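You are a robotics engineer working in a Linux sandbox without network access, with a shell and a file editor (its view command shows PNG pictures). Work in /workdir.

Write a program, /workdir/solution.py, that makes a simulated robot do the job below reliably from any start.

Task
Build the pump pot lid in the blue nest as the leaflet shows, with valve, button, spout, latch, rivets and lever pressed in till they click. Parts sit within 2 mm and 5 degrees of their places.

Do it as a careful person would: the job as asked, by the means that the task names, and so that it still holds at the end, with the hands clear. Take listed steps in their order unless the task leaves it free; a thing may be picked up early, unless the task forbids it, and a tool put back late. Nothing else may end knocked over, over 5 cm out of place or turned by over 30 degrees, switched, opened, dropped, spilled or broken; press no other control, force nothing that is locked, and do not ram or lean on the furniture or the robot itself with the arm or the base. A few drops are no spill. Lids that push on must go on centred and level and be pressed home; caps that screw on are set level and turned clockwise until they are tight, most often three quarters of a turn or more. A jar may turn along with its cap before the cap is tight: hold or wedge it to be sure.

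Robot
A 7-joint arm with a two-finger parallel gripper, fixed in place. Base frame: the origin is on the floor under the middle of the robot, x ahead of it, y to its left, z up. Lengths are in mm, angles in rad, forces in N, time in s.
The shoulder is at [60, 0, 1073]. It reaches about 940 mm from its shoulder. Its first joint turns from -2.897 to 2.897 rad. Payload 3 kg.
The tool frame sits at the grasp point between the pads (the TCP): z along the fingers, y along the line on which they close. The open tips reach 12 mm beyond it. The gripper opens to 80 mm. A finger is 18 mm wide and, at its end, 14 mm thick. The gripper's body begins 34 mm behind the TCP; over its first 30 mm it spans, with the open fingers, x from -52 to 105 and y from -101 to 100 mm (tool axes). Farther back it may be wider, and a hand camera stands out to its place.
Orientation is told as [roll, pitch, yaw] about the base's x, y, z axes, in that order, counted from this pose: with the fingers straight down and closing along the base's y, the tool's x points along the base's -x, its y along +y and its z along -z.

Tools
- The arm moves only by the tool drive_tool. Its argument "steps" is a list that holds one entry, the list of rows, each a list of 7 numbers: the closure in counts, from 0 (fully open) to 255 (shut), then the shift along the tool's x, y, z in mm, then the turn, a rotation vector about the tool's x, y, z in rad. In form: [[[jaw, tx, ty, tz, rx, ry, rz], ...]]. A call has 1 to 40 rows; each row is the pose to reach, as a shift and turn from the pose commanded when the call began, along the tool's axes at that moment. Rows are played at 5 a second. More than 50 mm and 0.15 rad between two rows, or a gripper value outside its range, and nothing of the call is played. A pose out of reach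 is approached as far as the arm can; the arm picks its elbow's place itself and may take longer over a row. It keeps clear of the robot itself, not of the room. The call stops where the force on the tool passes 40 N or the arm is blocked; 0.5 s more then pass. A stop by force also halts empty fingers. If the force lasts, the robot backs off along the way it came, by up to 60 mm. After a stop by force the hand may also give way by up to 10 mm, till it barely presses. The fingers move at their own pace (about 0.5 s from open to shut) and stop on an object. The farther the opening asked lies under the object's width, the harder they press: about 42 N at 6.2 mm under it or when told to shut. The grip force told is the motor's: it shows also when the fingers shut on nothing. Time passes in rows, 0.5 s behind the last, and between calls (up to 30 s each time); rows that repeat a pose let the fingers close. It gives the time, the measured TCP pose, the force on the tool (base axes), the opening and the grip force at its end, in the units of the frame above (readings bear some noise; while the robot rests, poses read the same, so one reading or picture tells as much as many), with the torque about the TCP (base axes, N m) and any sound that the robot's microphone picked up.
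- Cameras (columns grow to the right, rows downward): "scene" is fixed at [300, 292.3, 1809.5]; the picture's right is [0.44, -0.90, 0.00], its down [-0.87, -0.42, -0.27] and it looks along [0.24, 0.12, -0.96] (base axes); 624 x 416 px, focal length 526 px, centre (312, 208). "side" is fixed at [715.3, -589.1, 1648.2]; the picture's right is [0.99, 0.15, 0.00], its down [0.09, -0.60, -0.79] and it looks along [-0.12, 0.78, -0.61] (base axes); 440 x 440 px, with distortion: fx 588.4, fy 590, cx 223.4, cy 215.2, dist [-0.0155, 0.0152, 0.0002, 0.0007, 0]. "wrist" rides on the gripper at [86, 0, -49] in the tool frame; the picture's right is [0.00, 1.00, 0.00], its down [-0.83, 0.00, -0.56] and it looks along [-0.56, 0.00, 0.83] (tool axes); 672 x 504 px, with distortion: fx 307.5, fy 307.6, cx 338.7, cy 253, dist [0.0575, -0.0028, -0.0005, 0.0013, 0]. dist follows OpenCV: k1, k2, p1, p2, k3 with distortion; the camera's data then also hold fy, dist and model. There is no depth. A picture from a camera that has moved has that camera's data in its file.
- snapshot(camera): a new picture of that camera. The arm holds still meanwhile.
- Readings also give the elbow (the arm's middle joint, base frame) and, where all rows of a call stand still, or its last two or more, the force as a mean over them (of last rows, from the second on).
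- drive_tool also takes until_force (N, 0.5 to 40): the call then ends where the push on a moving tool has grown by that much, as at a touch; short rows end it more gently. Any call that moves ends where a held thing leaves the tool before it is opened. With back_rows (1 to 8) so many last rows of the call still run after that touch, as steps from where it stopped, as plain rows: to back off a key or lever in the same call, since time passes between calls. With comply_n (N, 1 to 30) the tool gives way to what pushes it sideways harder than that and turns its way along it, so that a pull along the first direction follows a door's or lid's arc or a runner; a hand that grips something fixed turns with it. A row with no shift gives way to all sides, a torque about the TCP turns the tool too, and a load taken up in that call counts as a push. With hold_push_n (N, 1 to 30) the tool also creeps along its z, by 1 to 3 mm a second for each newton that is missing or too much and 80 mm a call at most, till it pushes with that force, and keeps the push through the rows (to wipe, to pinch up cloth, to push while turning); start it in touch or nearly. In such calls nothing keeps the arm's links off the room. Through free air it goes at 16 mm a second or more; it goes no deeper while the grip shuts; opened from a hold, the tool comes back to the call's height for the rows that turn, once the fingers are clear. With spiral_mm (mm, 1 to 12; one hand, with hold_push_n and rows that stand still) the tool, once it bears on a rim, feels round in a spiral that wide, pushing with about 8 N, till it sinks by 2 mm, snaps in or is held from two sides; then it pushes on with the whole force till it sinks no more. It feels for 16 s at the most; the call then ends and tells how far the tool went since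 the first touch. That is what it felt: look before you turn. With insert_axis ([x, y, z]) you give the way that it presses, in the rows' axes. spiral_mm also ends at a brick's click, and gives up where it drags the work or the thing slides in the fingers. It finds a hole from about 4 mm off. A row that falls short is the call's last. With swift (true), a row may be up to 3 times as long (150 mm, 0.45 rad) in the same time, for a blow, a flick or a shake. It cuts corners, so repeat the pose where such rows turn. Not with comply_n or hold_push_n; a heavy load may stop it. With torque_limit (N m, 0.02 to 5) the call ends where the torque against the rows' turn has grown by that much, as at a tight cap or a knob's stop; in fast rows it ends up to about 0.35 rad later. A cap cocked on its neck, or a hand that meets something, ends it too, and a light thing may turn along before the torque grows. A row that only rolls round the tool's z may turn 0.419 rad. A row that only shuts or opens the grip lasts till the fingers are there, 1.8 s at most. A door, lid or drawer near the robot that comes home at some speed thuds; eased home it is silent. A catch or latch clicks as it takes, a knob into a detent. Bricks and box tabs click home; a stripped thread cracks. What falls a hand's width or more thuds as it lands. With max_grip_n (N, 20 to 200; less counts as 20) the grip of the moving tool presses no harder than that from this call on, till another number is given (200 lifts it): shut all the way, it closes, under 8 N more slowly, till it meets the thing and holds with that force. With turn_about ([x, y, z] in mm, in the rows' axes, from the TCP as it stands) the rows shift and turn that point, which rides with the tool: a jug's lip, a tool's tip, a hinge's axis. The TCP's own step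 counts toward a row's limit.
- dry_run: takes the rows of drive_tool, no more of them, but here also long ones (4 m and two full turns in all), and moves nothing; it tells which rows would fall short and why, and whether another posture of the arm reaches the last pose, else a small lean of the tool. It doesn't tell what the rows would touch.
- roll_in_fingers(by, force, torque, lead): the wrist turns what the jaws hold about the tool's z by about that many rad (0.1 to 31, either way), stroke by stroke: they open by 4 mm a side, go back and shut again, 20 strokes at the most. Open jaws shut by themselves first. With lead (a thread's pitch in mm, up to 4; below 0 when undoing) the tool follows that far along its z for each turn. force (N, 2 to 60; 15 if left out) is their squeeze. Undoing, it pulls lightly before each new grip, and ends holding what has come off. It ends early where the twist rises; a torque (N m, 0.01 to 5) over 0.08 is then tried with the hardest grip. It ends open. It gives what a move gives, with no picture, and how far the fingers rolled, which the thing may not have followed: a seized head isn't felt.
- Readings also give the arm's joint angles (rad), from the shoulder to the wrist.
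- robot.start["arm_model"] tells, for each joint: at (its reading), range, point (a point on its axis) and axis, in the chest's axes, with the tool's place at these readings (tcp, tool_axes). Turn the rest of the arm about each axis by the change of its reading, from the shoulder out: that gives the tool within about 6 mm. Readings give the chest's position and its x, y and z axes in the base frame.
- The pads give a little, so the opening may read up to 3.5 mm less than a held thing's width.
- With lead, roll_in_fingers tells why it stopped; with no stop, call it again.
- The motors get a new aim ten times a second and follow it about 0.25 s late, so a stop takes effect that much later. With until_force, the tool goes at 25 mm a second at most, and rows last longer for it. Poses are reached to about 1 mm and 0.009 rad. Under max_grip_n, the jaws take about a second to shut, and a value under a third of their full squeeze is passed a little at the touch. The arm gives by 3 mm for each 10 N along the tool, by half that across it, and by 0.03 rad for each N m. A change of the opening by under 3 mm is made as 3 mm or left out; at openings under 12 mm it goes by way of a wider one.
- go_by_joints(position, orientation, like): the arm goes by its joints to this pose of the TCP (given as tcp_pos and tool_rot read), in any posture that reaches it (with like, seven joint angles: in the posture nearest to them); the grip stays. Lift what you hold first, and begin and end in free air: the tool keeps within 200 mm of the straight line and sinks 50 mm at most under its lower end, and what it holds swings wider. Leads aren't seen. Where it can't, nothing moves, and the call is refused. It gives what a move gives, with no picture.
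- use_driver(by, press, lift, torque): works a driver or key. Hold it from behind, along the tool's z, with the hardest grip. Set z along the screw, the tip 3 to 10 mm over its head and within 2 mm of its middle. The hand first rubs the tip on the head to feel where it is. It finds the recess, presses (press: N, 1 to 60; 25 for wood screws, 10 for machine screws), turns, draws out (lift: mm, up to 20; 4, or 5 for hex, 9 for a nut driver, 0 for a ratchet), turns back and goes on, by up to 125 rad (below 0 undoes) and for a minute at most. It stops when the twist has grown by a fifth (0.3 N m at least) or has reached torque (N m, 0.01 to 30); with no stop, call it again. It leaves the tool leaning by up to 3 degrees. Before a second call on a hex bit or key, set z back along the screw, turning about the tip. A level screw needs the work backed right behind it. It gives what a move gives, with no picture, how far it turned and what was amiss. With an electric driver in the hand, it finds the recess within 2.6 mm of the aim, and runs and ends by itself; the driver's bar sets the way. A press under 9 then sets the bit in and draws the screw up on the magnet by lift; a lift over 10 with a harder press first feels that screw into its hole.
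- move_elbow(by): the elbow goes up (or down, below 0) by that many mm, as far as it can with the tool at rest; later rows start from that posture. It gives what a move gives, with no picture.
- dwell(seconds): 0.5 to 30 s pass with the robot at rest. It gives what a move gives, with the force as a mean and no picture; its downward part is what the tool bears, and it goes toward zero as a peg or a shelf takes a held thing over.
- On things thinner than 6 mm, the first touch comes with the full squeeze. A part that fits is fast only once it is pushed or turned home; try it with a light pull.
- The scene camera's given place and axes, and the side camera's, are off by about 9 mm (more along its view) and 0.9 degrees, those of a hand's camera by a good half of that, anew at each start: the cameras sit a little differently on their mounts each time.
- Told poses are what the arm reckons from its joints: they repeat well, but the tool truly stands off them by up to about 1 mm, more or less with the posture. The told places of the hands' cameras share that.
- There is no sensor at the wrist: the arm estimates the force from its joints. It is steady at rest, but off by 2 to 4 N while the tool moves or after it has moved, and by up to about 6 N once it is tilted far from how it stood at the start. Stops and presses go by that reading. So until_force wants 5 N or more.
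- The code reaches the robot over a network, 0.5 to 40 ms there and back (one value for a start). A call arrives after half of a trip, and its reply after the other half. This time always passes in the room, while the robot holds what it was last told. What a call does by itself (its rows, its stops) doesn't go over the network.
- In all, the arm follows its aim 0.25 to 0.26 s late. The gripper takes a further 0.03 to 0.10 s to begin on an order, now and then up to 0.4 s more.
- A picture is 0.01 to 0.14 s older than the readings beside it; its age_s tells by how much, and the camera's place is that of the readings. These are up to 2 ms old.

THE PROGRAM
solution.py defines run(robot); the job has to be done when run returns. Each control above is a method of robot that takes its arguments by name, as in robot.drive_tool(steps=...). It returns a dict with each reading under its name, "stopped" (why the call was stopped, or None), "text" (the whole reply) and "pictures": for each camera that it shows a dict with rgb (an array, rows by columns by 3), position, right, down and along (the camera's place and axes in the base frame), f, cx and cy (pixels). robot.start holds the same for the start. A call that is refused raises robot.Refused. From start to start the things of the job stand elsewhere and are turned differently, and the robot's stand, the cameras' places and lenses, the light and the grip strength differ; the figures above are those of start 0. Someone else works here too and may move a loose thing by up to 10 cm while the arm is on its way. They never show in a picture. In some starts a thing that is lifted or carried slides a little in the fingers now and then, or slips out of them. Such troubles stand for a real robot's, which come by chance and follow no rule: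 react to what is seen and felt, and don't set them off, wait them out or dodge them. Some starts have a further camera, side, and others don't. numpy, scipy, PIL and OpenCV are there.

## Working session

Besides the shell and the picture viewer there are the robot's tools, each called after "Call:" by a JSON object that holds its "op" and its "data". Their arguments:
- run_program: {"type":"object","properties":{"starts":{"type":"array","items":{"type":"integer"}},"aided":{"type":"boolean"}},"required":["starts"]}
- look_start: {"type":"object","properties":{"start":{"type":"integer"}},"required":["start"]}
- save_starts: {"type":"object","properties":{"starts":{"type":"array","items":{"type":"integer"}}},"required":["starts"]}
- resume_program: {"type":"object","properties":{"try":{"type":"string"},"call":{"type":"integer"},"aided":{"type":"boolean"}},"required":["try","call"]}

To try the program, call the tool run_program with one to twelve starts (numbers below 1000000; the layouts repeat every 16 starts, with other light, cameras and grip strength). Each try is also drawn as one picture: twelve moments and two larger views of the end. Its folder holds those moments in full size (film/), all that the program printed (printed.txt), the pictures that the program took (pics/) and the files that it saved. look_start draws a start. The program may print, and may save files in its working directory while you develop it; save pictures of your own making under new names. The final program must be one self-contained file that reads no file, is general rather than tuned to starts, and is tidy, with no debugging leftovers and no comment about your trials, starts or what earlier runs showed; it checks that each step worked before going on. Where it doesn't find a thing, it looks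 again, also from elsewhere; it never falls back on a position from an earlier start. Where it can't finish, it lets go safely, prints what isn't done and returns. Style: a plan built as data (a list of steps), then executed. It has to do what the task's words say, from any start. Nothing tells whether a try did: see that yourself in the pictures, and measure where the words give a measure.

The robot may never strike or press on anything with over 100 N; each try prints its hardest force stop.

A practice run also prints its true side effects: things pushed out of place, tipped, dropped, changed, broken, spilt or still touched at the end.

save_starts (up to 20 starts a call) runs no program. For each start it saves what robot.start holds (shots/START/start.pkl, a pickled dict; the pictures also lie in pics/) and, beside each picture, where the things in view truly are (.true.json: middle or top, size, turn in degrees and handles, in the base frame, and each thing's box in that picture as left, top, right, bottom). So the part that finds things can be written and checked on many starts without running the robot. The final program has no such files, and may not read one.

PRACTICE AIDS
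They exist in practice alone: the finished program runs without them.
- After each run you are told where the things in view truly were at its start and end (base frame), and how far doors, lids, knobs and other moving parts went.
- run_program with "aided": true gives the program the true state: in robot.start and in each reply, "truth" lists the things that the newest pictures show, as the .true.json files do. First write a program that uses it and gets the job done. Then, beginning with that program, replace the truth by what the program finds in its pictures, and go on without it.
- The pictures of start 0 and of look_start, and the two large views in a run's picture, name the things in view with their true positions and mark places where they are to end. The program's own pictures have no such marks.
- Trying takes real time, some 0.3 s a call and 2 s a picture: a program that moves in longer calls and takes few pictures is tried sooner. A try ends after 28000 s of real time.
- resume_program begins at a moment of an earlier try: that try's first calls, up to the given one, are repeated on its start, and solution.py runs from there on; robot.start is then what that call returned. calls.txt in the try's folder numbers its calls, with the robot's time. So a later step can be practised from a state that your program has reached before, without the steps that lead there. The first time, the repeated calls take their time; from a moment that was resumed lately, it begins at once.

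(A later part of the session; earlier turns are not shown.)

```bash
cd /workdir/dev; cat p80_scout.py
```

```text
# ---------------------------------------------------------------------------
# Going about over the bench and looking at it
# ---------------------------------------------------------------------------

CAMERA = shift(86, 0, -49) @ turn(Y * -math.radians(34)) @ turn(Z * math.pi / 2)
BENCH_HEIGHT = 750.0
HEADROOM = 20.0
LEG = 50.0
HOLLOWS = {JIG: 50, HOUSING: 65, COVER: 40, BELLOWS: 30}

# Place in the jig's frame, distance, the tool's yaw from the arm's heading, and its lean.
NEST_VIEWS = [((0, -20, 15), 230, yaw, lean) for yaw, lean in ((-1.5, 0.55), (0.0, 0.0), (1.5, 0.0), (3.0, 0.6))]
BENCH_VIEWS = [((-200, -10, 0), 340, 3.0, 0.6), ((220, -10, 0), 340, 3.0, 0.6),
               ((250, -40, 0), 340, 0.0, 0.5), ((-280, -20, 0), 340, 0.0, 0.5)]


def find_jig(view):
    """The jig's pose from a fixed camera's picture, or None."""
    blue = cv2.GaussianBlur(colour_share(view.rgb, "blue"), (0, 0), 1) > 0.5
    _, _, sizes, centres = cv2.connectedComponentsWithStats(blue.astype(np.uint8))
    best, most = None, 0.6
    for size, place in zip(sizes[1:, 4], view.on_level(centres, BENCH_HEIGHT + NEST_TOP)[1:]):
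        if 1500 < size * (norm(place - view.eye) / view.focal[0]) ** 2 < 9000:
            guesses = [level(*place[:2], BENCH_HEIGHT, yaw) for yaw in angles(72)]
            for _, guess in match(view, JIG, guesses, 20, keep=2):
                where = fit([view], JIG, guess, (20, 20, 1, 0.002, 0.002, 0.2), reaches=(3, 2, 2))
                score = agreement([view], JIG, where)
                if score > most:
                    best, most = level(*where[:3, 3], bearing(where[:3, 0])), score
    return best


SHOTS = [0]  #dbg
def say(*a):  #dbg
    print(*[(("[" + " ".join(f"{k:.1f}" if abs(k) > .15 else f"{k:.2f}".replace("0.", ".") for k in x) + "]") if isinstance(x, np.ndarray) else f"{x:.2f}" if isinstance(x, float) else x) for x in a], file=open("say.txt", "a"))  #dbg
def keep(view, tag, items):  #dbg
    pickle.dump(dict(picture=view.picture, pose=view.pose, tool=view.tool, opening=view.opening, items=[(p.name, w) for p, w in items]), open(f"v{view.number:03d}{tag}.pkl", "wb"))  #dbg
import pickle  #dbg
np.set_printoptions(suppress=True, linewidth=200)  #dbg
class Scout:
    """Moves the hand through free air and keeps the knowledge of the bench up to date."""

    def __init__(self, robot):
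        self.robot, self.arm = robot, Arm(robot)
        self.mount, self.bench, self.views = np.eye(4), None, []
        self.load, self.held, self.width = None, None, 0.0

    def holding(self):
        return not self.arm.emptied and self.arm.opening > max(0.5 * self.width, self.width - 6)

    def snap(self):
        self.arm.rest()
        reply = self.robot.snapshot(camera="wrist")
        picture = reply["pictures"]["wrist"]
        self.truth = reply.get("truth", [])  #dbg
        view = View(picture, self.mount)
        view.tool = view.told @ inverse(CAMERA)
        view.fingers = [(finger_shape(round(self.arm.opening)), view.tool)]
        self.arm.learn(view.tool)
        view.picture, view.opening, view.number = picture, self.arm.opening, SHOTS[0]; SHOTS[0] += 1  #dbg
        return view

    def safe_route(self, goal, like, lack):
        """Stops for a load on a bow to the goal, chosen so that it would do least harm if it slipped out anywhere."""
        arm, bench = self.arm, self.bench
        a, b, turning = arm.at[:3, 3], goal[:3, 3], np.abs(like - arm.joints).max()
        low, load = min(a[2], b[2]), apply(self.held, self.load.part.skin)
        reaches = [norm((end - bench.shoulder)[:2]) for end in (a, b)]

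        def bow(aside):
            bend = (a + b) / 2 + aside
            count = math.ceil(max((norm(bend - a) + norm(b - bend)) / LEG, turning / 0.33, 1))
            return [pose((arm.at if s < 0.5 else goal)[:3, :3], (*((1 - s) ** 2 * a + 2 * s * (1 - s) * bend + s * s * b)[:2], low))
                    for s in np.arange(1, count) / count]

        def risk(stop):
            place, fall = stop[:3, 3], apply(stop, load)[:, 2].min() + max(0.0, lack(stop)) - bench.top
            over_edge = math.exp(-(bench.inland[bench.cells(place)] / (30 + 0.8 * fall)) ** 2)
            into_hollow = sum(0.2 * math.exp(-(norm((place - thing.pose[:3, 3])[:2]) / HOLLOWS[thing.part]) ** 2)
                              for thing in bench.things if thing.part in HOLLOWS)
            awkward = not min(*reaches, 420) - 15 < norm((place - bench.shoulder)[:2]) < max(*reaches, 740) + 15
            return over_edge + into_hollow + awkward + 0.004 + 0.0004 * fall

        bows = [bow(aside) for size in (0, 60, 130, 220, 320) for aside in circle_points(size, 0, 12 if size else 1)]
        return min(bows, key=lambda stops: sum(map(risk, stops))) if norm((b - a)[:2]) > LEG or turning > 0.3 else []

    def lay_way(self, goal, opening, headroom, like):
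        """Stops up to over the goal, as low as the things on the way allow, and the legs between them by the joints."""
        arm, terrain = self.arm, Terrain(self.bench, self.bench.things)
        outline = np.vstack([HAND_BODY, finger_points(round(arm.opening)), finger_points(round(opening or arm.opening)),
                             *([apply(self.held, self.load.part.skin)] if self.load else [])])

        def lack(where):
            return headroom - terrain.clearance(terrain.wide, where, outline)[0]

        def height_for(way):
            low = min(way[0][2, 3], way[-1][2, 3])
            return max((max(low, where[2, 3]) + short for where, short in zip(way, map(lack, way)) if short > 2), default=0)

        stops = [arm.at, *(self.safe_route(goal, like, lack) if self.load and like is not None else []), goal]
        for _ in range(12):
            legs = [] if like is None else arm.legs_through(stops, like)
            ways = [[arm.model.forward(joints)[0] for joints in leg] for leg in legs]
            stops = [stops[0], *(way[0] for way in ways[1:]), stops[-1]]
            heights = [height_for(way) for way in ways or [[stops[0], *arm.between(*stops, 12.0, 0.08)]]]
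            if not any(heights):
                break
            stops = [raised(stop, max(0.0, height - stop[2, 3]))
                     for stop, height in zip(stops, np.maximum([0, *heights], [*heights, 0]))]
        return stops, legs

    def cross(self, goal, opening, headroom, like):
        """Goes across to over the goal, by the joints if given a posture; it backs away from anything that it meets."""
        arm, step = self.arm, 15.0 if self.load else 45.0
        stops, legs = self.lay_way(goal, opening, headroom, like)
        self.load and len(stops) > 2 and say(" route", [(int(self.bench.inland[self.bench.cells(s[:3, 3])]), round(apply(s @ self.held, self.load.part.skin)[:, 2].min() - self.bench.top)) for s in stops])  #dbg
        if stops[0][2, 3] > arm.at[2, 3] + 3 and not arm.rise(stops[0][2, 3] - arm.at[2, 3], step=step) and self.load:
            return False
        if opening is not None and arm.counts(opening) != arm.jaw:
            arm.set_jaws(opening)
        for last, stop, leg in zip(stops, stops[1:], legs or [None]):
            if not (arm.sweep(leg, stop) if legs else arm.move(stop, step)) or self.load and not self.holding():
                if arm.knocked:
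                    self.bench.beware(arm.at[:3, 3])
                    arm.sweep([arm.joints, leg[0]], last) if legs else arm.move(last, step)
                return False
        return True

    def travel(self, tool, above=0.0, opening=None):
        """Goes to a height above the pose, in a posture from which the tool can come straight down to it."""
        arm, goal = self.arm, raised(tool, above)
        like, arrived = arm.model.posture(tool).joints, False
        for way in ((HEADROOM, like), (HEADROOM + 60, like), (HEADROOM, None)):
            with contextlib.suppress(self.robot.Refused):
                arrived = self.cross(goal, opening, *way)
                break
            say("REFUSED", way[0], arm.at[:3, 3], goal[:3, 3], like)  #dbg
        if not arrived or arm.aim[2, 3] > goal[2, 3] + 2 and not arm.move(goal, until_force=12):
            slipped = self.load and not self.holding()
            raise Trouble(f"the {self.load.part.name} slipped out" if slipped else "the hand was held up on its way")

    def viewpoint(self, place, distance, yaw, lean):
        """A tool pose near this yaw and lean from which the camera has the place in its middle."""
        terrain = Terrain(self.bench, self.bench.things)
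        heading = bearing(place - self.arm.model.shoulder)
        choices = itertools.product(heading + np.arange(-1.8, 3.4, 0.3), (0.6, 0.45, 0.3, 0.15, 0.0, -0.15), (0, 25, 50, 90))
        for choice in sorted(choices, key=lambda c: abs(c[0] - yaw) + 3 * abs(c[1] - lean) + c[2] / 40):
            tool = tool_pose((0, 0, 0), *choice[:2])
            tool = shift(place - apply(tool @ CAMERA, Z * (distance + choice[2]))) @ tool
            if terrain.hand_clearance(tool, round(self.arm.opening)) > HEADROOM and self.arm.model.posture(tool).margin > 0.25:
                return tool
        raise Trouble("there is no place to look from")

    def look(self, place, distance, lean, yaw=None, opening=None):
        self.travel(self.viewpoint(place, distance, self.arm.yaw if yaw is None else yaw, lean), opening=opening)
        return self.snap()

    def tour(self, stations):
        views = []
        for spot, distance, yaw, lean in stations:
            place = apply(self.bench.jig.pose, spot)
            with contextlib.suppress(Trouble):
                views.append(self.look(place, distance, lean, bearing(place - self.arm.model.shoulder) + yaw, FULL_OPENING))
        return views

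    def locate_jig(self):
        """Finds the jig with the fixed camera, swinging the arm aside if it is in the way."""
        picture, home = self.robot.start["pictures"]["scene"], self.arm.at
        for swing in (-0.7, 0.7, None):
            jig = find_jig(View(picture))
            if jig is not None:
                self.bench = Bench(jig, self.arm.model.shoulder)
                return
            if swing is not None:
                self.arm.move(shift(self.arm.model.shoulder) @ turn(Z * swing) @ shift(-self.arm.model.shoulder) @ home)
                picture = self.robot.snapshot(camera="scene")["pictures"]["scene"]
        raise Trouble("the jig isn't to be seen")

    def refine_mount(self, views, reaches):
        """Fits the camera's mount and the fixtures' places together."""
        fixtures = self.bench.fixtures

        def unpack(state):
            poses = [nudge(thing.pose, np.r_[x, y, state[6], 0, 0, yaw])
                     for thing, (x, y, yaw) in zip(fixtures, state[7:].reshape(-1, 3))]
            return self.mount @ nudge(np.eye(4), state[:6]), poses

        def sights(state):
            mount, poses = unpack(state)
            return [(view, view.told @ mount, thing.part.shape, where, view.fingers)
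                    for view in views for thing, where in zip(fixtures, poses)]

        self.mount, poses = unpack(adjust(sights, [6, 6, 6, 0.01, 0.01, 0.01, 10] + [10, 10, 0.05] * len(fixtures), reaches))
        for thing, where in zip(fixtures, poses):
            thing.pose = where
        for view in views:
            view.pose = view.told @ self.mount
        self.bench.lay_grid()

    def calibrate(self):
        """Learns how the camera truly sits on the hand, from pictures of the jig taken all round it."""
        views, jig = self.tour(NEST_VIEWS), self.bench.jig
        slopes, places = [np.c_[np.zeros((3, 3)), 0.1 * np.eye(3)]], [np.zeros(3)]
        for view in views:
            for _, guess in match(view, JIG, [jig.pose], 35, keep=1):
                seen = fit([view], JIG, guess, (10, 10, 10, 0.01, 0.01, 0.05), reaches=(6, 4, 2, 2))
                slopes.append(np.c_[np.eye(3), -view.told[:3, :3]])
                places.append(seen[:3, 3])
        if len(places) < 4:
            raise Trouble("the jig isn't where the fixed camera showed it")
        solution = np.linalg.lstsq(np.vstack(slopes), np.concatenate(places), rcond=None)[0]
        self.mount, jig.pose = shift(solution[3:]), level(*solution[:3], bearing(seen[:3, 0]))
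        self.refine_mount(views, (5, 3, 2))
        if agreement(views, JIG, jig.pose) < LIKELY:
            raise Trouble("the pictures of the jig don't agree")
        self.views = views

    def survey(self, parts):
        """Finds the rack and these parts."""
        bench = self.bench
        self.views += self.tour(BENCH_VIEWS)
        bench.chart(self.views)
        for rack in bench.find(self.views, RACK)[:1]:
            bench.rack, rack.pose = rack, level(*rack.pose[:2, 3], bench.top, bearing(rack.pose[:3, 0]))
            bench.fixtures.append(rack)
            with contextlib.suppress(Trouble):
                self.views.append(self.look(rack.middle, 200, 0.3))
        self.refine_mount(self.views, (4, 3, 2, 2))
        for part in sorted(parts, key=SEARCH_ORDER.index):
            sights = bench.find(self.views, part)
            bench.parts += (self.confirm(sights) if sights and sights[0].score < CLEAR else sights)[:1]
        bench.chart(self.views)
        for view in self.views: keep(view, "survey", [])  #dbg
        self.dump("survey")  #dbg
        say("mount", self.mount[:3, 3], "top", bench.top, " ".join(f"{t.part.name[:3]}{t.score:.2f}" for t in bench.things))  #dbg

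    def dump(self, tag):  #dbg
        b = self.bench  #dbg
        pickle.dump(dict(jig=b.jig.pose, room=b.room, inland=b.inland, foreign=b.foreign, area=b.area, mount=self.mount, at=self.arm.at, start={k: v for k, v in self.robot.start.items() if k != "pictures"}, fixtures=[(t.part.name, t.pose) for t in b.fixtures], parts=[(t.part.name, t.pose) for t in b.parts]), open(f"state_{tag}.pkl", "wb"))  #dbg
    def err(self, part, where):  #dbg
        m = apply(where, part.middle)  #dbg
        return min((m - t["centre"] for t in self.truth if t["name"].endswith(part.name)), key=norm, default=np.zeros(0)).round(1)  #dbg
    def inspect(self, thing, roam=True):
        """The thing as two close pictures show it there, or, with roam, elsewhere in them; None if they don't."""
        bench, part, others = self.bench, thing.part, self.bench.solids()
        try:
            views = [self.look(thing.middle, 150 + part.radius, lean) for lean in (0.6, 0.0)]
        except Trouble:
            bench.mirages.append(thing)
            return None
        seen = [bench.settle(views, part, thing.pose, others)]
        if seen[0].score < SURE:
            seen += filter(None, [bench.examine(views, part, thing.middle, 0.5 * part.radius + 5, others)])
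        if seen[-1].score < SURE:
            seen += bench.find(views, part)[:2]
        say("inspect", part.name, views[0].number, [(round(float(t.score), 2), round(norm(t.middle - thing.middle))) for t in seen], "err", self.err(part, max(seen, key=lambda t: t.score).pose))  #dbg
        for view in views: keep(view, "inspect", [(part, max(seen, key=lambda t: t.score).pose)])  #dbg
        seen = [sight for sight in seen if sight.score > PLAIN and not bench.overlaps(sight)]
        for sight in sorted(seen, key=lambda sight: -sight.score):
            if norm(sight.middle - thing.middle) < 40:
                bench.polish(sight)
                bench.foreign[bench.footprint(sight, 12) > 0] = 0
                return sight
            confirmed = roam and self.inspect(sight, roam=False)
            if confirmed:
                return confirmed
        bench.mirages += [thing] * (not roam)
        return None

    def confirm(self, sights):
        """What close looks make of the first few sights, the best first."""
        found = []
        for sight in sights[:3]:
            say("confirm", sight.part.name, sight.score)  #dbg
            if all(thing.score < CLEAR for thing in found):
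                found += filter(None, [self.inspect(sight, roam=False)])
        return sorted(found, key=lambda thing: -thing.score)

    def search(self, part, near):
        """Looks for the part round a place, and then all over the bench; a faint sight counts if there is no better."""
        bench, found = self.bench, []
        around = [(apply(inverse(bench.jig.pose), near), 280, yaw, 0.45) for yaw in (0.0, 1.5)]
        for stations in (around, BENCH_VIEWS, NEST_VIEWS):
            if all(thing.score < CLEAR for thing in found):
                views = self.tour(stations)
                for view in views: keep(view, "search", [])  #dbg
                found += self.confirm(bench.find(views, part)) if views else []
        if not found:
            raise Trouble(f"the {part.name} isn't to be found")
        return max(found, key=lambda thing: thing.score)

    def measure(self, thing):
        """Finds the thing afresh, wherever it has got to."""
        self.bench.parts.remove(thing)
        try:
            seen = self.inspect(thing) or self.search(thing.part, thing.middle)
            thing.pose, thing.views = seen.pose, seen.views
        finally:
            self.bench.parts.append(thing)

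    def check(self, things):
        for thing in list(things):
            say("CHECK", thing.part.name)  #dbg
            with contextlib.suppress(Trouble):
                self.measure(thing)

    def locate(self, thing):
        """Measures the thing, and then those near it that its pictures don't show where they were."""
        self.measure(thing)
        self.check(other for other in self.bench.parts if other is not thing and self.bench.is_gone(thing.views, other))
```

```bash
cd /workdir/dev; cat p60_bench.py
```

```text
# ---------------------------------------------------------------------------
# What is known of the bench, and finding things on it
# ---------------------------------------------------------------------------

WORK_AREA = ((-620, 620), (-280, 360))
CELL = 2.5
REACH = 900
NEST_ROOM = 160
LEAFLET_FOOT = 180
OUTLYING = 450
TALL = 300
SEARCH_ORDER = (COVER, HOUSING, BELLOWS, BUTTON, LATCH, LEVER, VALVE, SPRING, SPOUT, RIVET)
SURE, CLEAR, PLAIN, LIKELY = 0.68, 0.58, 0.48, 0.4
ASKEW = (3, 3, 3, 0.15, 0.15, 0.15)
BOLD = ("red", "yellow", "green")


class Thing:
    """A part at a place, with the pictures that show it there."""

    def __init__(self, part, where, views=(), score=1.0):
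        self.part, self.pose, self.views, self.score = part, where, list(views), score

    @property
    def middle(self):
        return apply(self.pose, self.part.middle)

    @property
    def skin(self):
        return apply(self.pose, self.part.skin)

    def distance(self, points):
        return self.part.shape.distance(apply(inverse(self.pose), points))

    def gap_to(self, other):
        return float(other.distance(self.skin).min())


def disc(radius):
    return cv2.getStructuringElement(cv2.MORPH_ELLIPSE, (2 * int(radius / CELL) + 1,) * 2)


def depth_in(mask):
    """How far each cell is from the nearest one outside the mask."""
    return cv2.distanceTransform(mask.astype(np.uint8), cv2.DIST_L2, 5) * CELL


def peaks(image, apart, least, count):
    image, found = image.copy(), []
    while len(found) < count and image.max() > least:
        row, column = np.unravel_index(image.argmax(), image.shape)
        found.append((row, column))
        cv2.circle(image, (int(column), int(row)), int(apart), 0.0, -1)
    return found


@functools.cache
def ways_in_nest(part):
    """Poses in the jig's frame, but for a turn about the bore, in which the part could stay wedged in the nest."""
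    heights = np.linspace(-1, 1, 40 if part.round else 600)
    ups = np.array([polar(math.sqrt(1 - z * z), 0 if part.round else 2.4 * k) + Z * z for k, z in enumerate(heights)])
    offsets = np.array(list(itertools.product(np.arange(-12, 12.1, 1.5), repeat=2)))
    centre, poses, lifts = part.crust.mean(0), [], []
    for up in ups:
        turned = align(up, Z) @ shift(-centre)
        x, y, z = apply(turned, part.skin[::5]).T
        lift = (np.where(np.hypot(x + offsets[:, :1], y + offsets[:, 1:]) > BORE + 0.6, NEST_TOP, PLATE_TOP) - z).max(1)
        poses.append(shift(*offsets[lift < lift.min() + 0.1].mean(0), lift.min()) @ turned)
        lifts.append(lift.min())
    lowest_near = np.where(ups @ ups.T > 0.976, lifts, np.inf).min(1)
    return list(itertools.compress(poses, lifts < lowest_near + 0.5))


class Bench:
    """The fixtures (jig and rack) and the parts, in the base frame.

    mirages are sights that a closer look didn't bear out; mishaps are poses of the tool at which something failed.
    """

    def __init__(self, jig, shoulder):
        self.jig, self.rack = Thing(JIG, jig), None
        self.fixtures, self.parts = [self.jig], []
        self.mirages, self.mishaps = [], []
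        self.shoulder = shoulder
        xs, ys = np.meshgrid(*(np.arange(low, high, CELL) for low, high in WORK_AREA))
        self.flat = np.stack([xs, ys, 0 * xs], -1)
        self.lay_grid()
        self.area = self.distance < REACH
        self.room, self.inland = np.zeros((2, *xs.shape), np.float32)
        self.foreign = np.clip(1.5 * (ys - LEAFLET_FOOT), 55, TALL).astype(np.float32)

    def lay_grid(self):
        self.top = self.jig.pose[2, 3]
        self.grid = apply(self.jig.pose, self.flat)
        self.distance = np.linalg.norm((self.grid - self.shoulder)[..., :2], axis=-1)

    @property
    def things(self):
        return self.fixtures + self.parts

    def solids(self, *but):
        return [(thing.part.shape, thing.pose) for thing in self.things if thing not in but]

    def height(self, points):
        """The height of the bench, the jig or the rack under each point."""
        tops = [thing.part.shape.height(apply(inverse(thing.pose), points)) for thing in self.fixtures]
        return np.max([np.where(top > 0, top + thing.pose[2, 3], self.top) for top, thing in zip(tops, self.fixtures)], 0)

    def cells(self, points):
        local = apply(inverse(self.jig.pose), points)
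        return tuple(np.clip((local[..., axis] - WORK_AREA[axis][0]) / CELL, 0, size - 1).astype(int)
                     for axis, size in zip((1, 0), self.area.shape))

    def footprint(self, thing, margin):
        hull = cv2.convexHull(np.array(self.cells(thing.skin)[::-1], np.int32).T)
        return cv2.dilate(cv2.fillConvexPoly(np.zeros(self.area.shape, np.uint8), hull, 1), disc(margin))

    def plan_of(self, views, colour, lift, others):
        """For each view, how much of this colour it shows over each cell, and how well it sees the cell."""
        surface = self.grid + Z * np.asarray(lift)[..., None]
        shares, weights = [], []
        for view in views:
            pixels = view.project(surface)
            steepness = (unit(view.eye - surface)[..., 2]).astype(np.float32)
            shares.append(view.sample(pixels, colour_share(view.rgb, colour)))
            weights.append(view.sample(pixels, view.uncovered(others)) * view.within(pixels, 2) * steepness ** 3)
        return np.array(shares), np.array(weights)

    def chart(self, views):
        """Notes where the bench is bare, where its edges are, and how high the things that are no part of the job may be."""
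        shares, weights = self.plan_of(views, "bench", 0.0, self.solids())
        bare = cv2.medianBlur(((shares > 0.5) & (weights > 0.05)).any(0).astype(np.uint8), 5)
        unseen = (weights < 0.05).all(0)
        for thing in self.things:
            bare |= self.footprint(thing, 8) | self.footprint(thing, 90) & unseen
        _, labels = cv2.connectedComponents(cv2.morphologyEx(bare, cv2.MORPH_OPEN, disc(5)))
        row, column = self.cells(self.jig.middle)
        bare = cv2.morphologyEx((labels == labels[row, column]).astype(np.uint8), cv2.MORPH_CLOSE, disc(5))
        depth = depth_in(np.pad(bare, 40) == 0)[40:-40, 40:-40]
        wide = cv2.dilate(cv2.erode(bare, disc(25), borderValue=0), disc(25))
        beyond = depth_in(depth < 70) < 80
        whole = cv2.fillConvexPoly(0 * bare, cv2.convexHull(cv2.findNonZero(wide)), 1)
        self.area = ~beyond & (whole > 0) & (self.distance < REACH)
        self.room, self.inland = (depth_in(np.pad(mask, 1))[1:-1, 1:-1] for mask in (bare, whole))
        behind_open_bench = np.maximum.accumulate(cv2.dilate((self.room > 75).astype(np.uint8), disc(60)))
        in_a_bay = np.maximum.accumulate(wide) & np.maximum.accumulate(wide[::-1])[::-1]
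        upright = np.maximum(depth - 15, 0) * (self.flat[..., 1] < LEAFLET_FOOT) * (np.abs(self.flat[..., 0]) > OUTLYING)
        taken = behind_open_bench | in_a_bay
        taken = (taken | cv2.dilate(taken & (upright > 3), disc(100))) & (bare == 0)
        self.foreign = np.minimum(15 + 1.6 * depth + 10 * upright, TALL) * taken
        self.foreign[:, [0, -1]] = TALL

    def beware(self, place):
        """Takes all that isn't bare bench round this place to be tall."""
        self.foreign[(self.room == 0) & (np.linalg.norm((self.grid - place)[..., :2], axis=-1) < 200)] = TALL

    def good_views(self, views, part, place, others, count):
        """The views that show this place best."""
        ring = place + np.vstack([circle_points(0.5 * part.radius, 0, 6), np.zeros(3)])
        merits = [view.open_to(ring, view.in_the_way(others, place, part.radius)).mean() ** 3 * unit(view.eye - place)[2] / norm(view.eye - place)
                  for view in views]
        return [views[k] for k in np.argsort(merits)[::-1][:count] if merits[k] > 1e-4]

    def gap(self, part, where):
        """How far the part is off the nearest top; below 0 if it is sunk into one, an upright peg aside."""
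        skin = apply(where, part.skin)
        gaps = np.min([skin[:, 2] - self.top, *(thing.distance(skin) for thing in self.fixtures)], 0)
        if part.peg and where[2, 2] > 0.75 and apply(where, -Z * part.peg)[2] > self.top + 3:
            gaps = np.where(part.skin[:, 2] < -part.proud, np.maximum(gaps, 0.0), gaps)
        return float(gaps.min())

    def support(self, part, where):
        """1 if the part touches a top, down to a half if it floats or is sunk in."""
        return 1 - 0.5 * ramp(abs(self.gap(part, where)), 2.0, 5.0)

    def settle(self, views, part, guess, others):
        """The guess fitted to the views: resting flat if that suits them, else leaning."""
        def judged(where, factor):
            score = factor * agreement(views, part, where, others) * self.support(part, where)
            score *= ramp(in_sight(views, part, where, others), 0.2, 0.45)
            if score > 0.3 and apply(where, part.skin)[:, 2].min() < self.top + 3 and self.gap(part, where) > -2:
                score *= ramp(bench_around(views, part, where, others), 0.0, 0.45)
            refuted = sum(other.part is part and norm(other.middle - apply(where, part.middle)) < 15 for other in self.mirages)
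            return Thing(part, where, views, score * 0.85 ** min(refuted, 2))

        flat = judged(fit(views, part, guess, (5, 5, 0.4, 0.01, 0.01, 0.2), others, (4, 3, 2)), 1.0)
        on_fixture = (self.height(apply(guess, part.skin)) > self.top + 5).any()
        doubtful = part.peg and flat.score < 0.78 and all(norm(view.eye - flat.middle) < 230 for view in views)
        if len(views) < 2 or not (on_fixture or doubtful) or flat.score < 0.25:
            return flat
        leaning = judged(fit(views, part, guess, (5, 5, 5, 0.3, 0.3, 0.3), others, (6, 4, 3, 2, 2)), 0.94)
        return max(flat, leaning, key=lambda thing: thing.score)

    def polish(self, thing):
        """Fits the thing anew from all round its pose, as edges side by side can be mistaken for each other."""
        part, views, others = thing.part, thing.views, self.solids(thing)

        def merit(where):
            outline = outline_match(views, part, where, others) if part.paint[0][0] in BOLD else 1.0
            return edge_match(views, part, where, others) * outline ** 2 * self.support(part, where)

        if self.in_rack(thing) or part.lies_flat(thing.pose):
            guesses = [shift(offset) @ thing.pose for offset in (0 * Z, *circle_points(1.6, 0, 4))]
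            thing.pose, _ = best_fit(views, part, guesses, (2, 2, 0.15, 0.003, 0.003, 0.1), others)
        else:
            guesses = [nudge(thing.pose, np.r_[Z * lift, polar(lean, yaw)])
                       for lift in (-3, 0, 3, 5) for lean in (0.12, 0.25) for yaw in angles(8)]
            thing.pose = max(thing.pose, *(fit(views, part, guess, ASKEW, others, (4, 3, 2, 2)) for guess in guesses), key=merit)

    def examine_wedged(self, views, part, guesses, others):
        """The best of these many ways in which the part could be stuck, fitted freely."""
        def best(poses, count):
            return sorted(poses, key=lambda where: -edge_match(views, part, where, others))[:count]

        fits = [fit(views, part, guess, ASKEW, others, (5,))
                for guess in best(guesses, min(80, len(guesses) // 4))]
        return max((self.settle(views, part, where, others) for where in best(fits, 2 + len(fits) // 12)),
                   key=lambda thing: thing.score)

    def examine_nest(self, views, part, others):
        """The best way in which the part could be wedged in the nest's bore."""
        views = self.good_views(views, part, apply(self.jig.pose, Z * NEST_TOP), others, 3)
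        guesses = [self.jig.pose @ turn(Z * yaw) @ way for way in ways_in_nest(part) for yaw in angles(30)]
        return self.examine_wedged(views, part, guesses, others)

    def examine(self, views, part, place, radius, others):
        """The best way in which the part could lie, stand, lean or stick in a hole of the rack near this place."""
        floor = np.r_[place[:2], self.height(place)]
        views = self.good_views(views, part, floor + Z * apply(part.rests[0], part.middle)[2], others, 3)
        sockets = [self.rack.pose @ socket for socket in part.sockets if self.rack]
        sockets = [socket for socket in sockets if norm((socket[:3, 3] - place)[:2]) < 25]
        guesses = [raised(socket, height) for socket in sockets for height in np.arange(0, part.peg - part.proud - 2, 4.5)]
        matches = match(views[0], part, part.resting_poses(floor), radius, others, 4) if views else []
        guesses += [guess for merit, guess in matches if merit > max(0.1, 0.7 * matches[0][0])]
        found = [self.settle(views, part, guess, others) for guess in guesses]
        if sockets and len(views) > 1 and 0.15 < max(thing.score for thing in found) < SURE:
            jammed = [raised(socket, -part.proud) @ turn(polar(lean, yaw)) @ shift(0, 0, part.peg - 1.2 / lean)
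                      for socket in sockets for lean in (0.2, 0.35, 0.5, 0.65) for yaw in angles(12)]
            found.append(self.examine_wedged(views, part, jammed, others))
        return max(found, key=lambda thing: thing.score, default=None)

    def likely_places(self, views, part):
        """Places over the bare bench that show the part's colour; a bold colour counts on the fixtures too."""
        colour = part.paint[0][0]
        bold = colour in BOLD
        others = self.solids(*self.fixtures) if bold else self.solids()
        lift = apply(part.rests[0], part.middle)[2] + (self.height(self.grid) - self.top if bold else 0.0)
        shares, weights = self.plan_of(views, colour, lift, others)
        amount = ((shares * weights).sum(0) / (weights.sum(0) + 0.05) * self.area).astype(np.float32)
        size = part.radius / CELL
        blobs = cv2.GaussianBlur(amount, (0, 0), 0.5 * size) - 0.8 * cv2.GaussianBlur(amount, (0, 0), 1.2 * size)
        return [self.grid[cell] for cell in peaks(blobs * self.area, 1.2 * size, 0.012, 12)]

    def fixture_places(self, views, part):
        """Places on the jig and the rack with edges that they don't have of their own."""
        relief = self.height(self.grid) - self.top
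        surface = self.grid + Z * (relief + 4)[..., None]
        busy, seen = np.zeros((2, *self.area.shape), np.float32)
        for view in views:
            mask = view.uncovered(self.solids(*self.fixtures))
            for thing in self.fixtures:
                for pixel in view.project(apply(thing.pose, thing.part.shape.contour(
                        apply(inverse(thing.pose), view.eye))[:, :3])):
                    cv2.circle(mask, (int(pixel[0]), int(pixel[1])), 4, 0.0, -1)
            pixels = view.project(surface)
            weight = view.sample(pixels, mask) * view.within(pixels) * unit(view.eye - surface)[..., 2] ** 4
            busy += weight * view.sample(pixels, edge_maps(view.tone).max(0))
            seen += weight
        near = cv2.dilate((relief > 5).astype(np.uint8), disc(4))
        busy = cv2.GaussianBlur(busy / (seen + 0.3) * near, (0, 0), 0.35 * part.radius / CELL)
        return [self.grid[cell] for cell in peaks(busy * near, part.radius / CELL, 0.02, 24)]

    def socket_places(self, _, part):
        return [apply(self.rack.pose, socket[:3, 3]) for socket in part.sockets if self.rack]

    def in_rack(self, thing):
        places = self.socket_places(None, thing.part)
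        return tilt(thing.pose) < 0.3 and any(norm(place - thing.pose[:3, 3]) < 4.5 for place in places)

    def from_nest(self, thing):
        return norm((thing.middle - self.jig.pose[:3, 3])[:2])

    def overlaps(self, thing):
        """Whether a known part takes up some of this thing's room, or is the very thing."""
        gaps = [other.distance(thing.skin) for other in self.things if other in self.parts or other.part is thing.part]
        return any((gap < -1.5).mean() > 0.05 or (gap < 1.2).mean() > 0.3 for gap in gaps)

    def is_gone(self, views, thing):
        """Whether the views have a good sight of the thing's place and don't show it there."""
        part, others = thing.part, self.solids(thing)
        views = [view for view in views if norm(view.eye - thing.middle) < 320
                 and len(view.visible(part.shape, thing.pose, view.in_the_way(others, thing.middle, part.radius))) > 30]
        return bool(views) and agreement(views, part, fit(views, part, thing.pose, (1, 1, 0.4, 0.01, 0.01, 0.03), others), others) < 0.25

    def sightings(self, views, part):
        """What the views may show of this part, in the likeliest places first."""
        others, in_nest = self.solids(), False
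        pale = part.paint[0][0] not in BOLD and part.radius < 40
        for places_of in (self.likely_places, self.socket_places, self.fixture_places)[:3 if pale else 1]:
            for place in places_of(views, part):
                in_nest |= norm((place - self.jig.pose[:3, 3])[:2]) < BORE and self.height(place) < self.top + NEST_TOP
                yield self.examine(views, part, place, 0.5 * part.radius + 5, others)
        if in_nest and part.radius < 30:
            yield self.examine_nest(views, part, others)

    def find(self, views, part):
        """The sights of this part that no known thing accounts for, the likeliest first; outlying ones count less."""
        found = []
        for thing in filter(None, self.sightings(views, part)):
            thing.score *= 1 - 0.3 * ramp(self.from_nest(thing), OUTLYING - 20, OUTLYING + 50)
            if thing.score > LIKELY and not self.overlaps(thing):
                found.append(thing)
                if thing.score >= SURE:
                    break
        found.sort(key=lambda thing: -thing.score)
        return [thing for k, thing in enumerate(found) if all(norm(thing.middle - other.middle) > 20 for other in found[:k])]
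```

```bash
cd /workdir/runs/025_start32; grep -n "" say.txt | sed -n '60,175p' | cut -c1-200
```

```text
60: hover 43 0.79 [-.08 -.05 .00]
61: grip 11.50 13 [-0.6 0.5 0.3]
62: route [(200, 50), (185, 58), (172, 58), (162, 58), (152, 65), (147, 65), (142, 65), (136, 46), (132, 46), (132, 20)]
63: load 44 0.73 [-.15 0.3 -.02] [-.02 -.01 -.00] err [0.5 0.5 0.8]
64: near [.08 0.6] [0.4 0.2]
65: down [0.4 0.5 0.3] [-0.2 -1.5 4.9] []
66:inspect rivet 45 [(0.82, 2)] err [1.3 0.5 0.4]
67: move rivet 3.75 w 13 lean 50 -40 short 6.89 RACK
68: hover 47 0.82 [-0.6 -0.4 .04]
69: grip 11.30 13 [-0.2 0.3 -0.3]
70: route [(127, 20), (137, 20), (145, 21), (150, 21), (155, 28), (155, 25), (157, 23), (155, 21), (152, 20), (152, 40), (145, 56), (137, 57), (125, 50), (115, 51), (100, 51)]
71: load 48 0.76 [-.03 0.3 0.2] [-.01 -.01 .00] err [0.9 1.2 0.3]
72: base 0.74 [.10 -0.2 -.08 .00 -.00 -.00]
73: near [-0.3 -0.4] [-.02 0.3]
74: down [-.07 0.4 6.8] [1.7 1.3 .00] []
75:inspect rivet 49 [(0.69, 1)] err [0.7 1.0 1.5]
76:inspect rivet 51 [(0.84, 1)] err [1.0 1.1 0.9]
77: move rivet 1.16 w 24.20 lean -10 -10 short 0.00 ASIDE
78: hover 53 0.80 [0.2 .07 .12]
79: grip 23.10 24.20 [0.2 -0.3 -0.4]
80: route [(62, 55), (77, 55), (95, 55), (107, 50), (120, 28), (130, 33), (135, 33), (137, 33), (140, 20), (140, 20), (140, 20), (137, 20)]
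81: load 54 0.61 [-.09 -.09 .11] [.00 .00 .01] err [1.3 1.0 0.5]
82: near [-0.3 -0.6] [-0.5 -0.3]
83: down [-0.5 -.00 0.2] [1.2 -1.6 3.8] []
84:inspect rivet 55 [(0.83, 3)] err [0.8 0.2 1.1]
85: move rivet 3.45 w 13 lean -25 65 short 6.45 RACK
86: hover 57 0.79 [.13 .01 -.03]
87: grip 11.50 13 [0.8 0.2 0.2]
88: route [(140, 20), (147, 21), (152, 21), (155, 23), (155, 23), (155, 23), (151, 32), (147, 60), (137, 60), (125, 60), (112, 53)]
89: load 58 0.73 [-1.8 1.4 .08] [-.00 .00 .00] err [0.4 0.7 0.6]
90: base 0.90 [-.02 .07 -.06 -.00 -.00 .00]
91: near [-.14 0.3] [-0.7 0.3]
92: down [-0.6 0.2 7.2] [0.4 -1.4 -.10] []
93:inspect rivet 59 [(0.7, 1)] err [-.00 0.4 1.0]
94:inspect housing 61 [(0.64, 0), (0.64, 0), (0.47, 1)] err [.10 0.4 0.2]
95: move housing 0.09 w 3.00 lean 0 0 short 0.00 JIG
96: hover 63 0.78 [.13 0.3 0.3]
97: grip 2.30 3.00 [-.04 0.5 -0.4]
98: route [(237, 20), (230, 20), (227, 20), (225, 20), (225, 20), (229, 21), (235, 21), (242, 25), (252, 45), (265, 46), (280, 47)]
99: load 64 0.68 [-.08 -.14 -.08] [.00 .00 .00] err [0.2 0.6 0.7]
100: base 0.78 [.07 -.09 .15 -.00 -.00 .00]
101: near [-.12 -0.7] [.02 -0.4]
102: down [0.2 -.09 0.2] [-1.8 -2.3 3.8] []
103: SEATED housing 65 0.75 base 0.83 [.03 -.07 -0.3] tilt 0.25 yaw 0.40 err [-.10 0.8 0.2]
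104:inspect valve 67 [(0.81, 0)] err [.10 1.0 0.9]
105: move valve 0.22 w 18 lean 0 0 short 0.00 HOUSING
106: hover 69 0.77 [-0.2 -.00 .08]
107: grip 16.60 18 [0.9 0.7 -0.4]
108: route [(152, 50), (167, 50), (185, 80), (207, 90), (235, 90)]
109: load 70 0.74 [-0.2 -0.3 .14] [-.01 -.00 -.00] err [0.3 0.8 0.3]
110: base 0.77 [.13 .07 0.3 -.00 -.00 -.00]
111: near [-0.2 .14] [0.2 0.2]
112: down [.07 0.7 1.0] [-2.0 -1.1 5.7] []
113:   pushing 12.84 [.10 0.2 -1.6] [-6.3 -5.1 25.7] ['heard: snap']
114: pressed -0.58
115: SEATED valve 71 0.80 base 0.76 [.08 .11 0.2] tilt 0.66 yaw 0.24 err [0.5 0.5 0.5]
116:inspect spring 73 [(0.62, 1), (0.62, 1), (0.62, 1)] err [0.7 0.6 0.8]
117: move spring 0.06 w 33 lean -1 0 short 0.30 HOUSING
118: hover 75 0.64 [-.01 .05 -.06]
119: grip 33.40 33 [-0.5 -0.5 -0.5]
120: route [(95, 20), (115, 34), (145, 91), (185, 91), (235, 91)]
121: load 76 0.58 [-1.1 0.9 -0.5] [.02 -.02 -.00] err [-0.7 1.0 0.8]
122: base 0.74 [-0.2 -.12 0.2 -.00 .00 -.00]
123: near [-.05 0.6] [.03 0.9]
124: down [0.2 0.6 0.6] [0.4 -0.9 1.6] []
125: SEATED spring 77 0.60 base 0.73 [-0.5 0.4 0.6] tilt 2.49 yaw -0.01 err [-0.4 0.7 1.0]
126:inspect bellows 79 [(0.83, 0)] err [0.9 0.6 .10]
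127: move bellows 0.52 w 56 lean 0 0 short 0.00 HOUSING
128: hover 81 0.87 [0.2 -.05 .07]
129: grip 54.60 56 [0.4 0.6 -0.2]
130: route [(52, 27), (100, 69), (145, 91), (190, 92), (235, 92)]
131:TROUBLE the bellows slipped out
132:inspect bellows 82 [(0.04, 1), (0.07, 21), (0.84, 39)] err [.10 0.9 0.4]
133: move bellows 0.52 w 56 lean 0 0 short 0.00 HOUSING
134: hover 84 0.85 [.13 -0.2 .03]
135: grip 55.00 56 [0.3 .14 -0.3]
136: route [(62, 21), (85, 70), (120, 92), (172, 92), (235, 93)]
137: load 85 0.80 [-0.9 0.4 -.15] [-.00 -.04 .00] err [0.2 0.7 0.5]
138: base 0.77 [-.14 -.04 0.2 -.00 -.00 -.00]
139: near [.07 -0.3] [-0.7 -0.6]
140: down [0.6 -0.9 0.7] [-2.3 -2.3 3.6] []
141: SEATED bellows 86 0.80 base 0.75 [0.4 0.7 0.5] tilt 1.00 yaw 0.00 err [-.10 0.8 0.4]
142:inspect button 88 [(0.72, 0)] err [0.9 0.4 0.8]
143: move button 0.01 w 50 lean -1 0 short 0.00 HOUSING
144: hover 90 0.64 [.12 -.03 0.2]
145: grip 48.70 50 [0.3 -0.4 -.11]
146: route [(45, 20), (77, 20), (115, 41), (152, 91), (192, 91), (235, 91)]
147: load 91 0.59 [0.2 -0.5 0.3] [.01 .02 -.00] err [0.4 .00 0.9]
148: base 0.76 [-0.2 .04 -.00 -.00 -.00 -.00]
149: near [-0.2 1.1] [-0.2 0.6]
150: down [0.3 0.8 1.4] [-0.9 -1.4 4.9] []
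151:   pushing 4.80 [0.5 0.4 -0.9] [-2.2 -1.7 11.3] ['heard: snap']
152: pressed 0.46
153: SEATED button 92 0.71 base 0.74 [-0.7 0.4 0.7] tilt 0.98 yaw -0.00 err [.10 1.2 1.0]
154:inspect latch 94 [(0.71, 1)] err [-0.5 1.2 0.3]
155: move latch 0.15 w 24 lean -4 0 short 0.00 HOUSING
156: hover 96 0.78 [0.6 .14 .15]
157: grip 23.30 24 [-0.5 -0.3 0.2]
158: route [(145, 50), (172, 50), (195, 50), (217, 29), (239, 29), (257, 29), (272, 65), (287, 90), (295, 90)]
159: load 97 0.86 [-.07 -.09 -1.4] [.01 .00 -.00] err [0.3 0.4 0.6]
160: base 0.64 [0.3 .04 .04 .00 .00 -.00]
161: near [-0.5 -0.2] [0.2 0.3]
162: down [.13 0.4 1.1] [0.5 -0.8 4.4] []
163:   pushing 14.76 [1.4 1.4 -2.6] [2.1 1.6 21.7] ['heard: snap']
164: pressed -0.80
165: SEATED latch 98 0.79 base 0.73 [-0.2 .10 0.7] tilt 0.79 yaw -0.29 err [0.2 1.0 1.1]
166:inspect spout 100 [(0.6, 1), (0.6, 1), (0.6, 1), (0.55, 119)] err [-0.7 0.3 -0.3]
167: move spout 0.97 w 22 lean -3 -5 short 0.00 HOUSING
168: hover 102 0.55 [0.2 -.03 .08]
169: grip 21.20 22 [0.5 -.05 -.04]
170: route [(125, 50), (145, 50), (157, 64), (170, 64), (172, 50), (172, 50), (168, 70), (160, 70)]
171: load 103 0.74 [1.0 0.5 .10] [.02 -.06 -.00] err [0.5 0.4 -0.4]
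172: base 0.79 [-0.3 -.01 -.06 .00 -.00 -.00]
173: load 104 0.75 [-.10 -.07 0.2] [.00 .00 -.00] err [1.2 0.4 0.8]
174: base 0.83 [-.05 0.3 -.02 -.00 .00 -.01]
175: near [-0.8 -0.2] [.08 -.13]
```

```bash
cd /workdir/runs/025_start32; grep -n "" say.txt | sed -n '175,260p' | cut -c1-200; cat printed.txt
```

```text
175: near [-0.8 -0.2] [.08 -.13]
176: down [-0.4 -.08 0.4] [-1.9 -2.1 4.6] []
177:   pushing 12.68 [0.3 -0.4 -1.2] [-8.6 -10.0 28.8] ['heard: snap']
178: pressed -0.67
179: SEATED spout 105 0.64 base 0.73 [-0.4 0.2 9.5] tilt 0.48 yaw -0.54 err [0.2 1.0 9.2]
180: touch button 0.72 [-3.1 0.3 1.0] ['stopped in row 6: touch']
181:   pushing 7.96 [0.2 0.2 -0.2] [-5.7 -2.3 14.8] []
182: pushed 0.72 [-2.8 -0.4 1.4]
183:inspect spout 107 [(0.66, 1), (0.39, 17), (0.54, 352), (0.51, 360)] err [0.9 -0.2 10.3]
184: move spout 0.55 w 22 lean -4 0 short 0.00 HOUSING
185: hover 109 0.41 [0.2 -.05 -.01]
186: grip 0.00 22 [-.11 0.8 0.9]
187:TROUBLE the fingers didn't get the spout
188: touch button 0.46 [-1.5 -1.7 3.5] []
189:   pushing 8.04 [0.3 0.3 -.10] [-4.5 -4.4 18.6] []
190: pushed 0.46 [-0.7 -0.3 .10]
191:inspect spout 110 [(0.66, 1), (0.35, 18), (0.56, 351), (0.47, 347)] err [.10 0.7 10.4]
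192: move spout 1.61 w 22 lean 14 5 short 0.00 HOUSING
193: hover 112 0.56 [0.2 -.01 .00]
194: grip 20.60 22 [-.10 -0.2 -0.2]
195: load 113 0.43 [0.5 0.7 -6.5] [-.00 -.07 -.00] err [-1.6 -1.5 2.0]
196: base 0.28 [-.12 -0.3 -.04 .00 -.00 .00]
197: load 114 0.47 [-0.5 0.6 .10] [-.03 -.00 -.00] err [-2.4 -0.4 3.0]
198: base 0.18 [.13 -.06 .02 .00 -.00 .00]
199: near [.14 0.2] [.06 -0.5]
200: down [0.6 -0.2 16.1] [-1.4 -1.4 -1.5] ['stopped in row 7: touch']
201: load 115 0.43 [-0.2 -.00 -.12] [-.00 -.00 -.00] err [-2.5 .10 2.2]
202: base 0.23 [-.10 -.02 -.02 -.00 .00 .00]
203: near [.11 -.10] [0.2 0.4]
204: down [-0.9 1.6 9.9] [-2.9 -0.3 -0.3] ['stopped in row 10: touch']
205: load 116 0.45 [-0.4 0.3 -.08] [-.03 -.00 .00] err [-3.1 -0.4 2.6]
206: base 0.26 [0.2 -0.2 .02 .00 .00 .00]
207: near [0.3 -0.2] [0.9 .08]
208: down [0.3 .09 15.6] [-2.5 -1.4 -.10] ['stopped in row 8: touch']
209: load 117 0.45 [-.04 -0.3 .15] [.01 .02 -.00] err [-2.0 -.10 1.8]
210: base 0.22 [-.05 -.06 -.02 -.00 .00 -.00]
211: near [.07 -0.3] [0.3 -1.1]
212: down [-.10 -.14 15.4] [-1.4 -0.7 2.7] ['stopped in row 8: touch']
213: load 118 0.42 [-.01 -0.4 -.07] [.02 .01 -.00] err [-2.7 .10 2.0]
214: base 0.26 [-.08 .08 -.01 -.00 .00 -.00]
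215: near [0.7 0.4] [.13 -0.4]
216: down [-0.4 0.5 13.2] [-0.5 -0.9 -0.9] ['stopped in row 9: touch']
217: load 119 0.41 [0.3 -0.3 .01] [.02 .01 -.01] err [-2.0 .00 2.1]
218: base 0.21 [.01 .09 .02 -.00 .00 -.00]
219: near [-0.2 -.12] [-0.2 -0.5]
220: down [-.05 -0.3 15.4] [-1.7 -1.7 1.8] ['stopped in row 8: touch']
221: load 120 0.45 [.08 -.07 .00] [.00 .01 -.01] err [-1.6 -.10 1.4]
222: base 0.19 [.02 -0.2 .01 .00 -.00 .00]
223: near [0.4 -0.6] [0.2 -0.3]
224: down [-0.3 -.10 15.2] [-0.2 -1.1 2.1] ['stopped in row 8: touch']
225: load 121 0.46 [0.9 -1.0 .14] [.06 .01 -.00] err [-1.3 -0.7 1.7]
226: base 0.26 [.09 -.07 .00 -.00 .00 .00]
227: load 122 0.49 [-0.2 .14 .00] [-.01 .01 -.00] err [-0.9 -0.8 1.7]
228: base 0.25 [0.8 -.07 .06 -.00 .00 .00]
229: near [0.5 -0.8] [0.6 -1.1]
230: down [-.00 0.4 12.4] [-1.7 0.4 0.9] ['stopped in row 9: touch']
231:TROUBLE the spout doesn't go in
232: touch button 0.46 [-1.2 -3.5 3.4] []
233:   pushing 7.52 [0.7 0.6 0.2] [-2.6 -3.2 15.8] []
234: pushed 0.66 [-1.9 -2.3 -.10]
235:inspect spout 123 [(0.53, 0), (0.22, 21), (0.52, 370), (0.5, 350)] err [-2.7 -1.4 9.1]
236: move spout 1.88 w 22 lean -19 -25 short 0.00 HOUSING
237: hover 125 0.40 [-0.2 0.3 -.04]
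238: grip 20.80 22 [-0.2 -.02 0.3]
239: load 126 0.39 [0.5 0.6 -3.7] [-.00 -.05 .00] err [0.5 -2.2 .10]
240: base 0.21 [0.3 -0.2 .05 .00 .00 .00]
241: load 127 0.44 [.13 0.2 -.08] [-.02 -.02 .00] err [0.6 -0.8 0.4]
242: base 0.18 [0.5 0.5 0.2 -.00 .00 .00]
243: near [-0.6 0.8] [-.04 .02]
244: down [0.2 -0.2 11.1] [-0.3 -0.3 -1.3] ['stopped in row 9: touch']
245: route [(160, 70), (160, 70), (160, 70)]
246: load 128 0.52 [-.09 1.3 -.12] [-.05 -.04 .01] err [-0.2 0.5 0.2]
247: base 0.24 [0.5 0.6 0.2 -.00 .00 .00]
248: route [(160, 70), (160, 70), (160, 70)]
249: load 129 0.52 [.08 .02 -.04] [.00 .00 .01] err [-0.3 0.3 1.0]
250: base 0.24 [.02 .14 .06 -.00 .00 -.00]
251: near [0.2 -.06] [-0.2 -.04]
252: down [-0.5 0.8 1.1] [-1.8 0.2 -0.5] ['stopped in row 12: touch']
253: SEATED spout 130 0.66 base 0.72 [-0.4 -0.2 0.7] tilt 0.47 yaw -0.27 err [-.00 0.2 0.6]
254:inspect cover 132 [(0.67, 0), (0.68, 0), (0.67, 0)] err [0.5 0.8 0.4]
255: move cover 0.11 w 58.80 lean -5 -5 short 0.00 HOUSING
256: hover 134 0.69 [0.4 0.3 0.2]
257: grip 58.40 58.80 [0.7 -0.5 1.1]
258: route [(255, 21), (245, 20), (247, 20), (260, 53), (280, 111), (278, 112), (237, 115)]
259: load 135 0.64 [-0.5 0.3 0.5] [-.00 .00 .03] err [0.4 0.4 -0.2]
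260: base 0.70 [0.4 -0.2 .12 -.00 .00 -.01]
Trying again, as the latch slipped out.
Trying again, as the bellows slipped out.
Trying again, as the fingers didn't get the spout.
Trying again, as the spout doesn't go in.
The lid is built.
```

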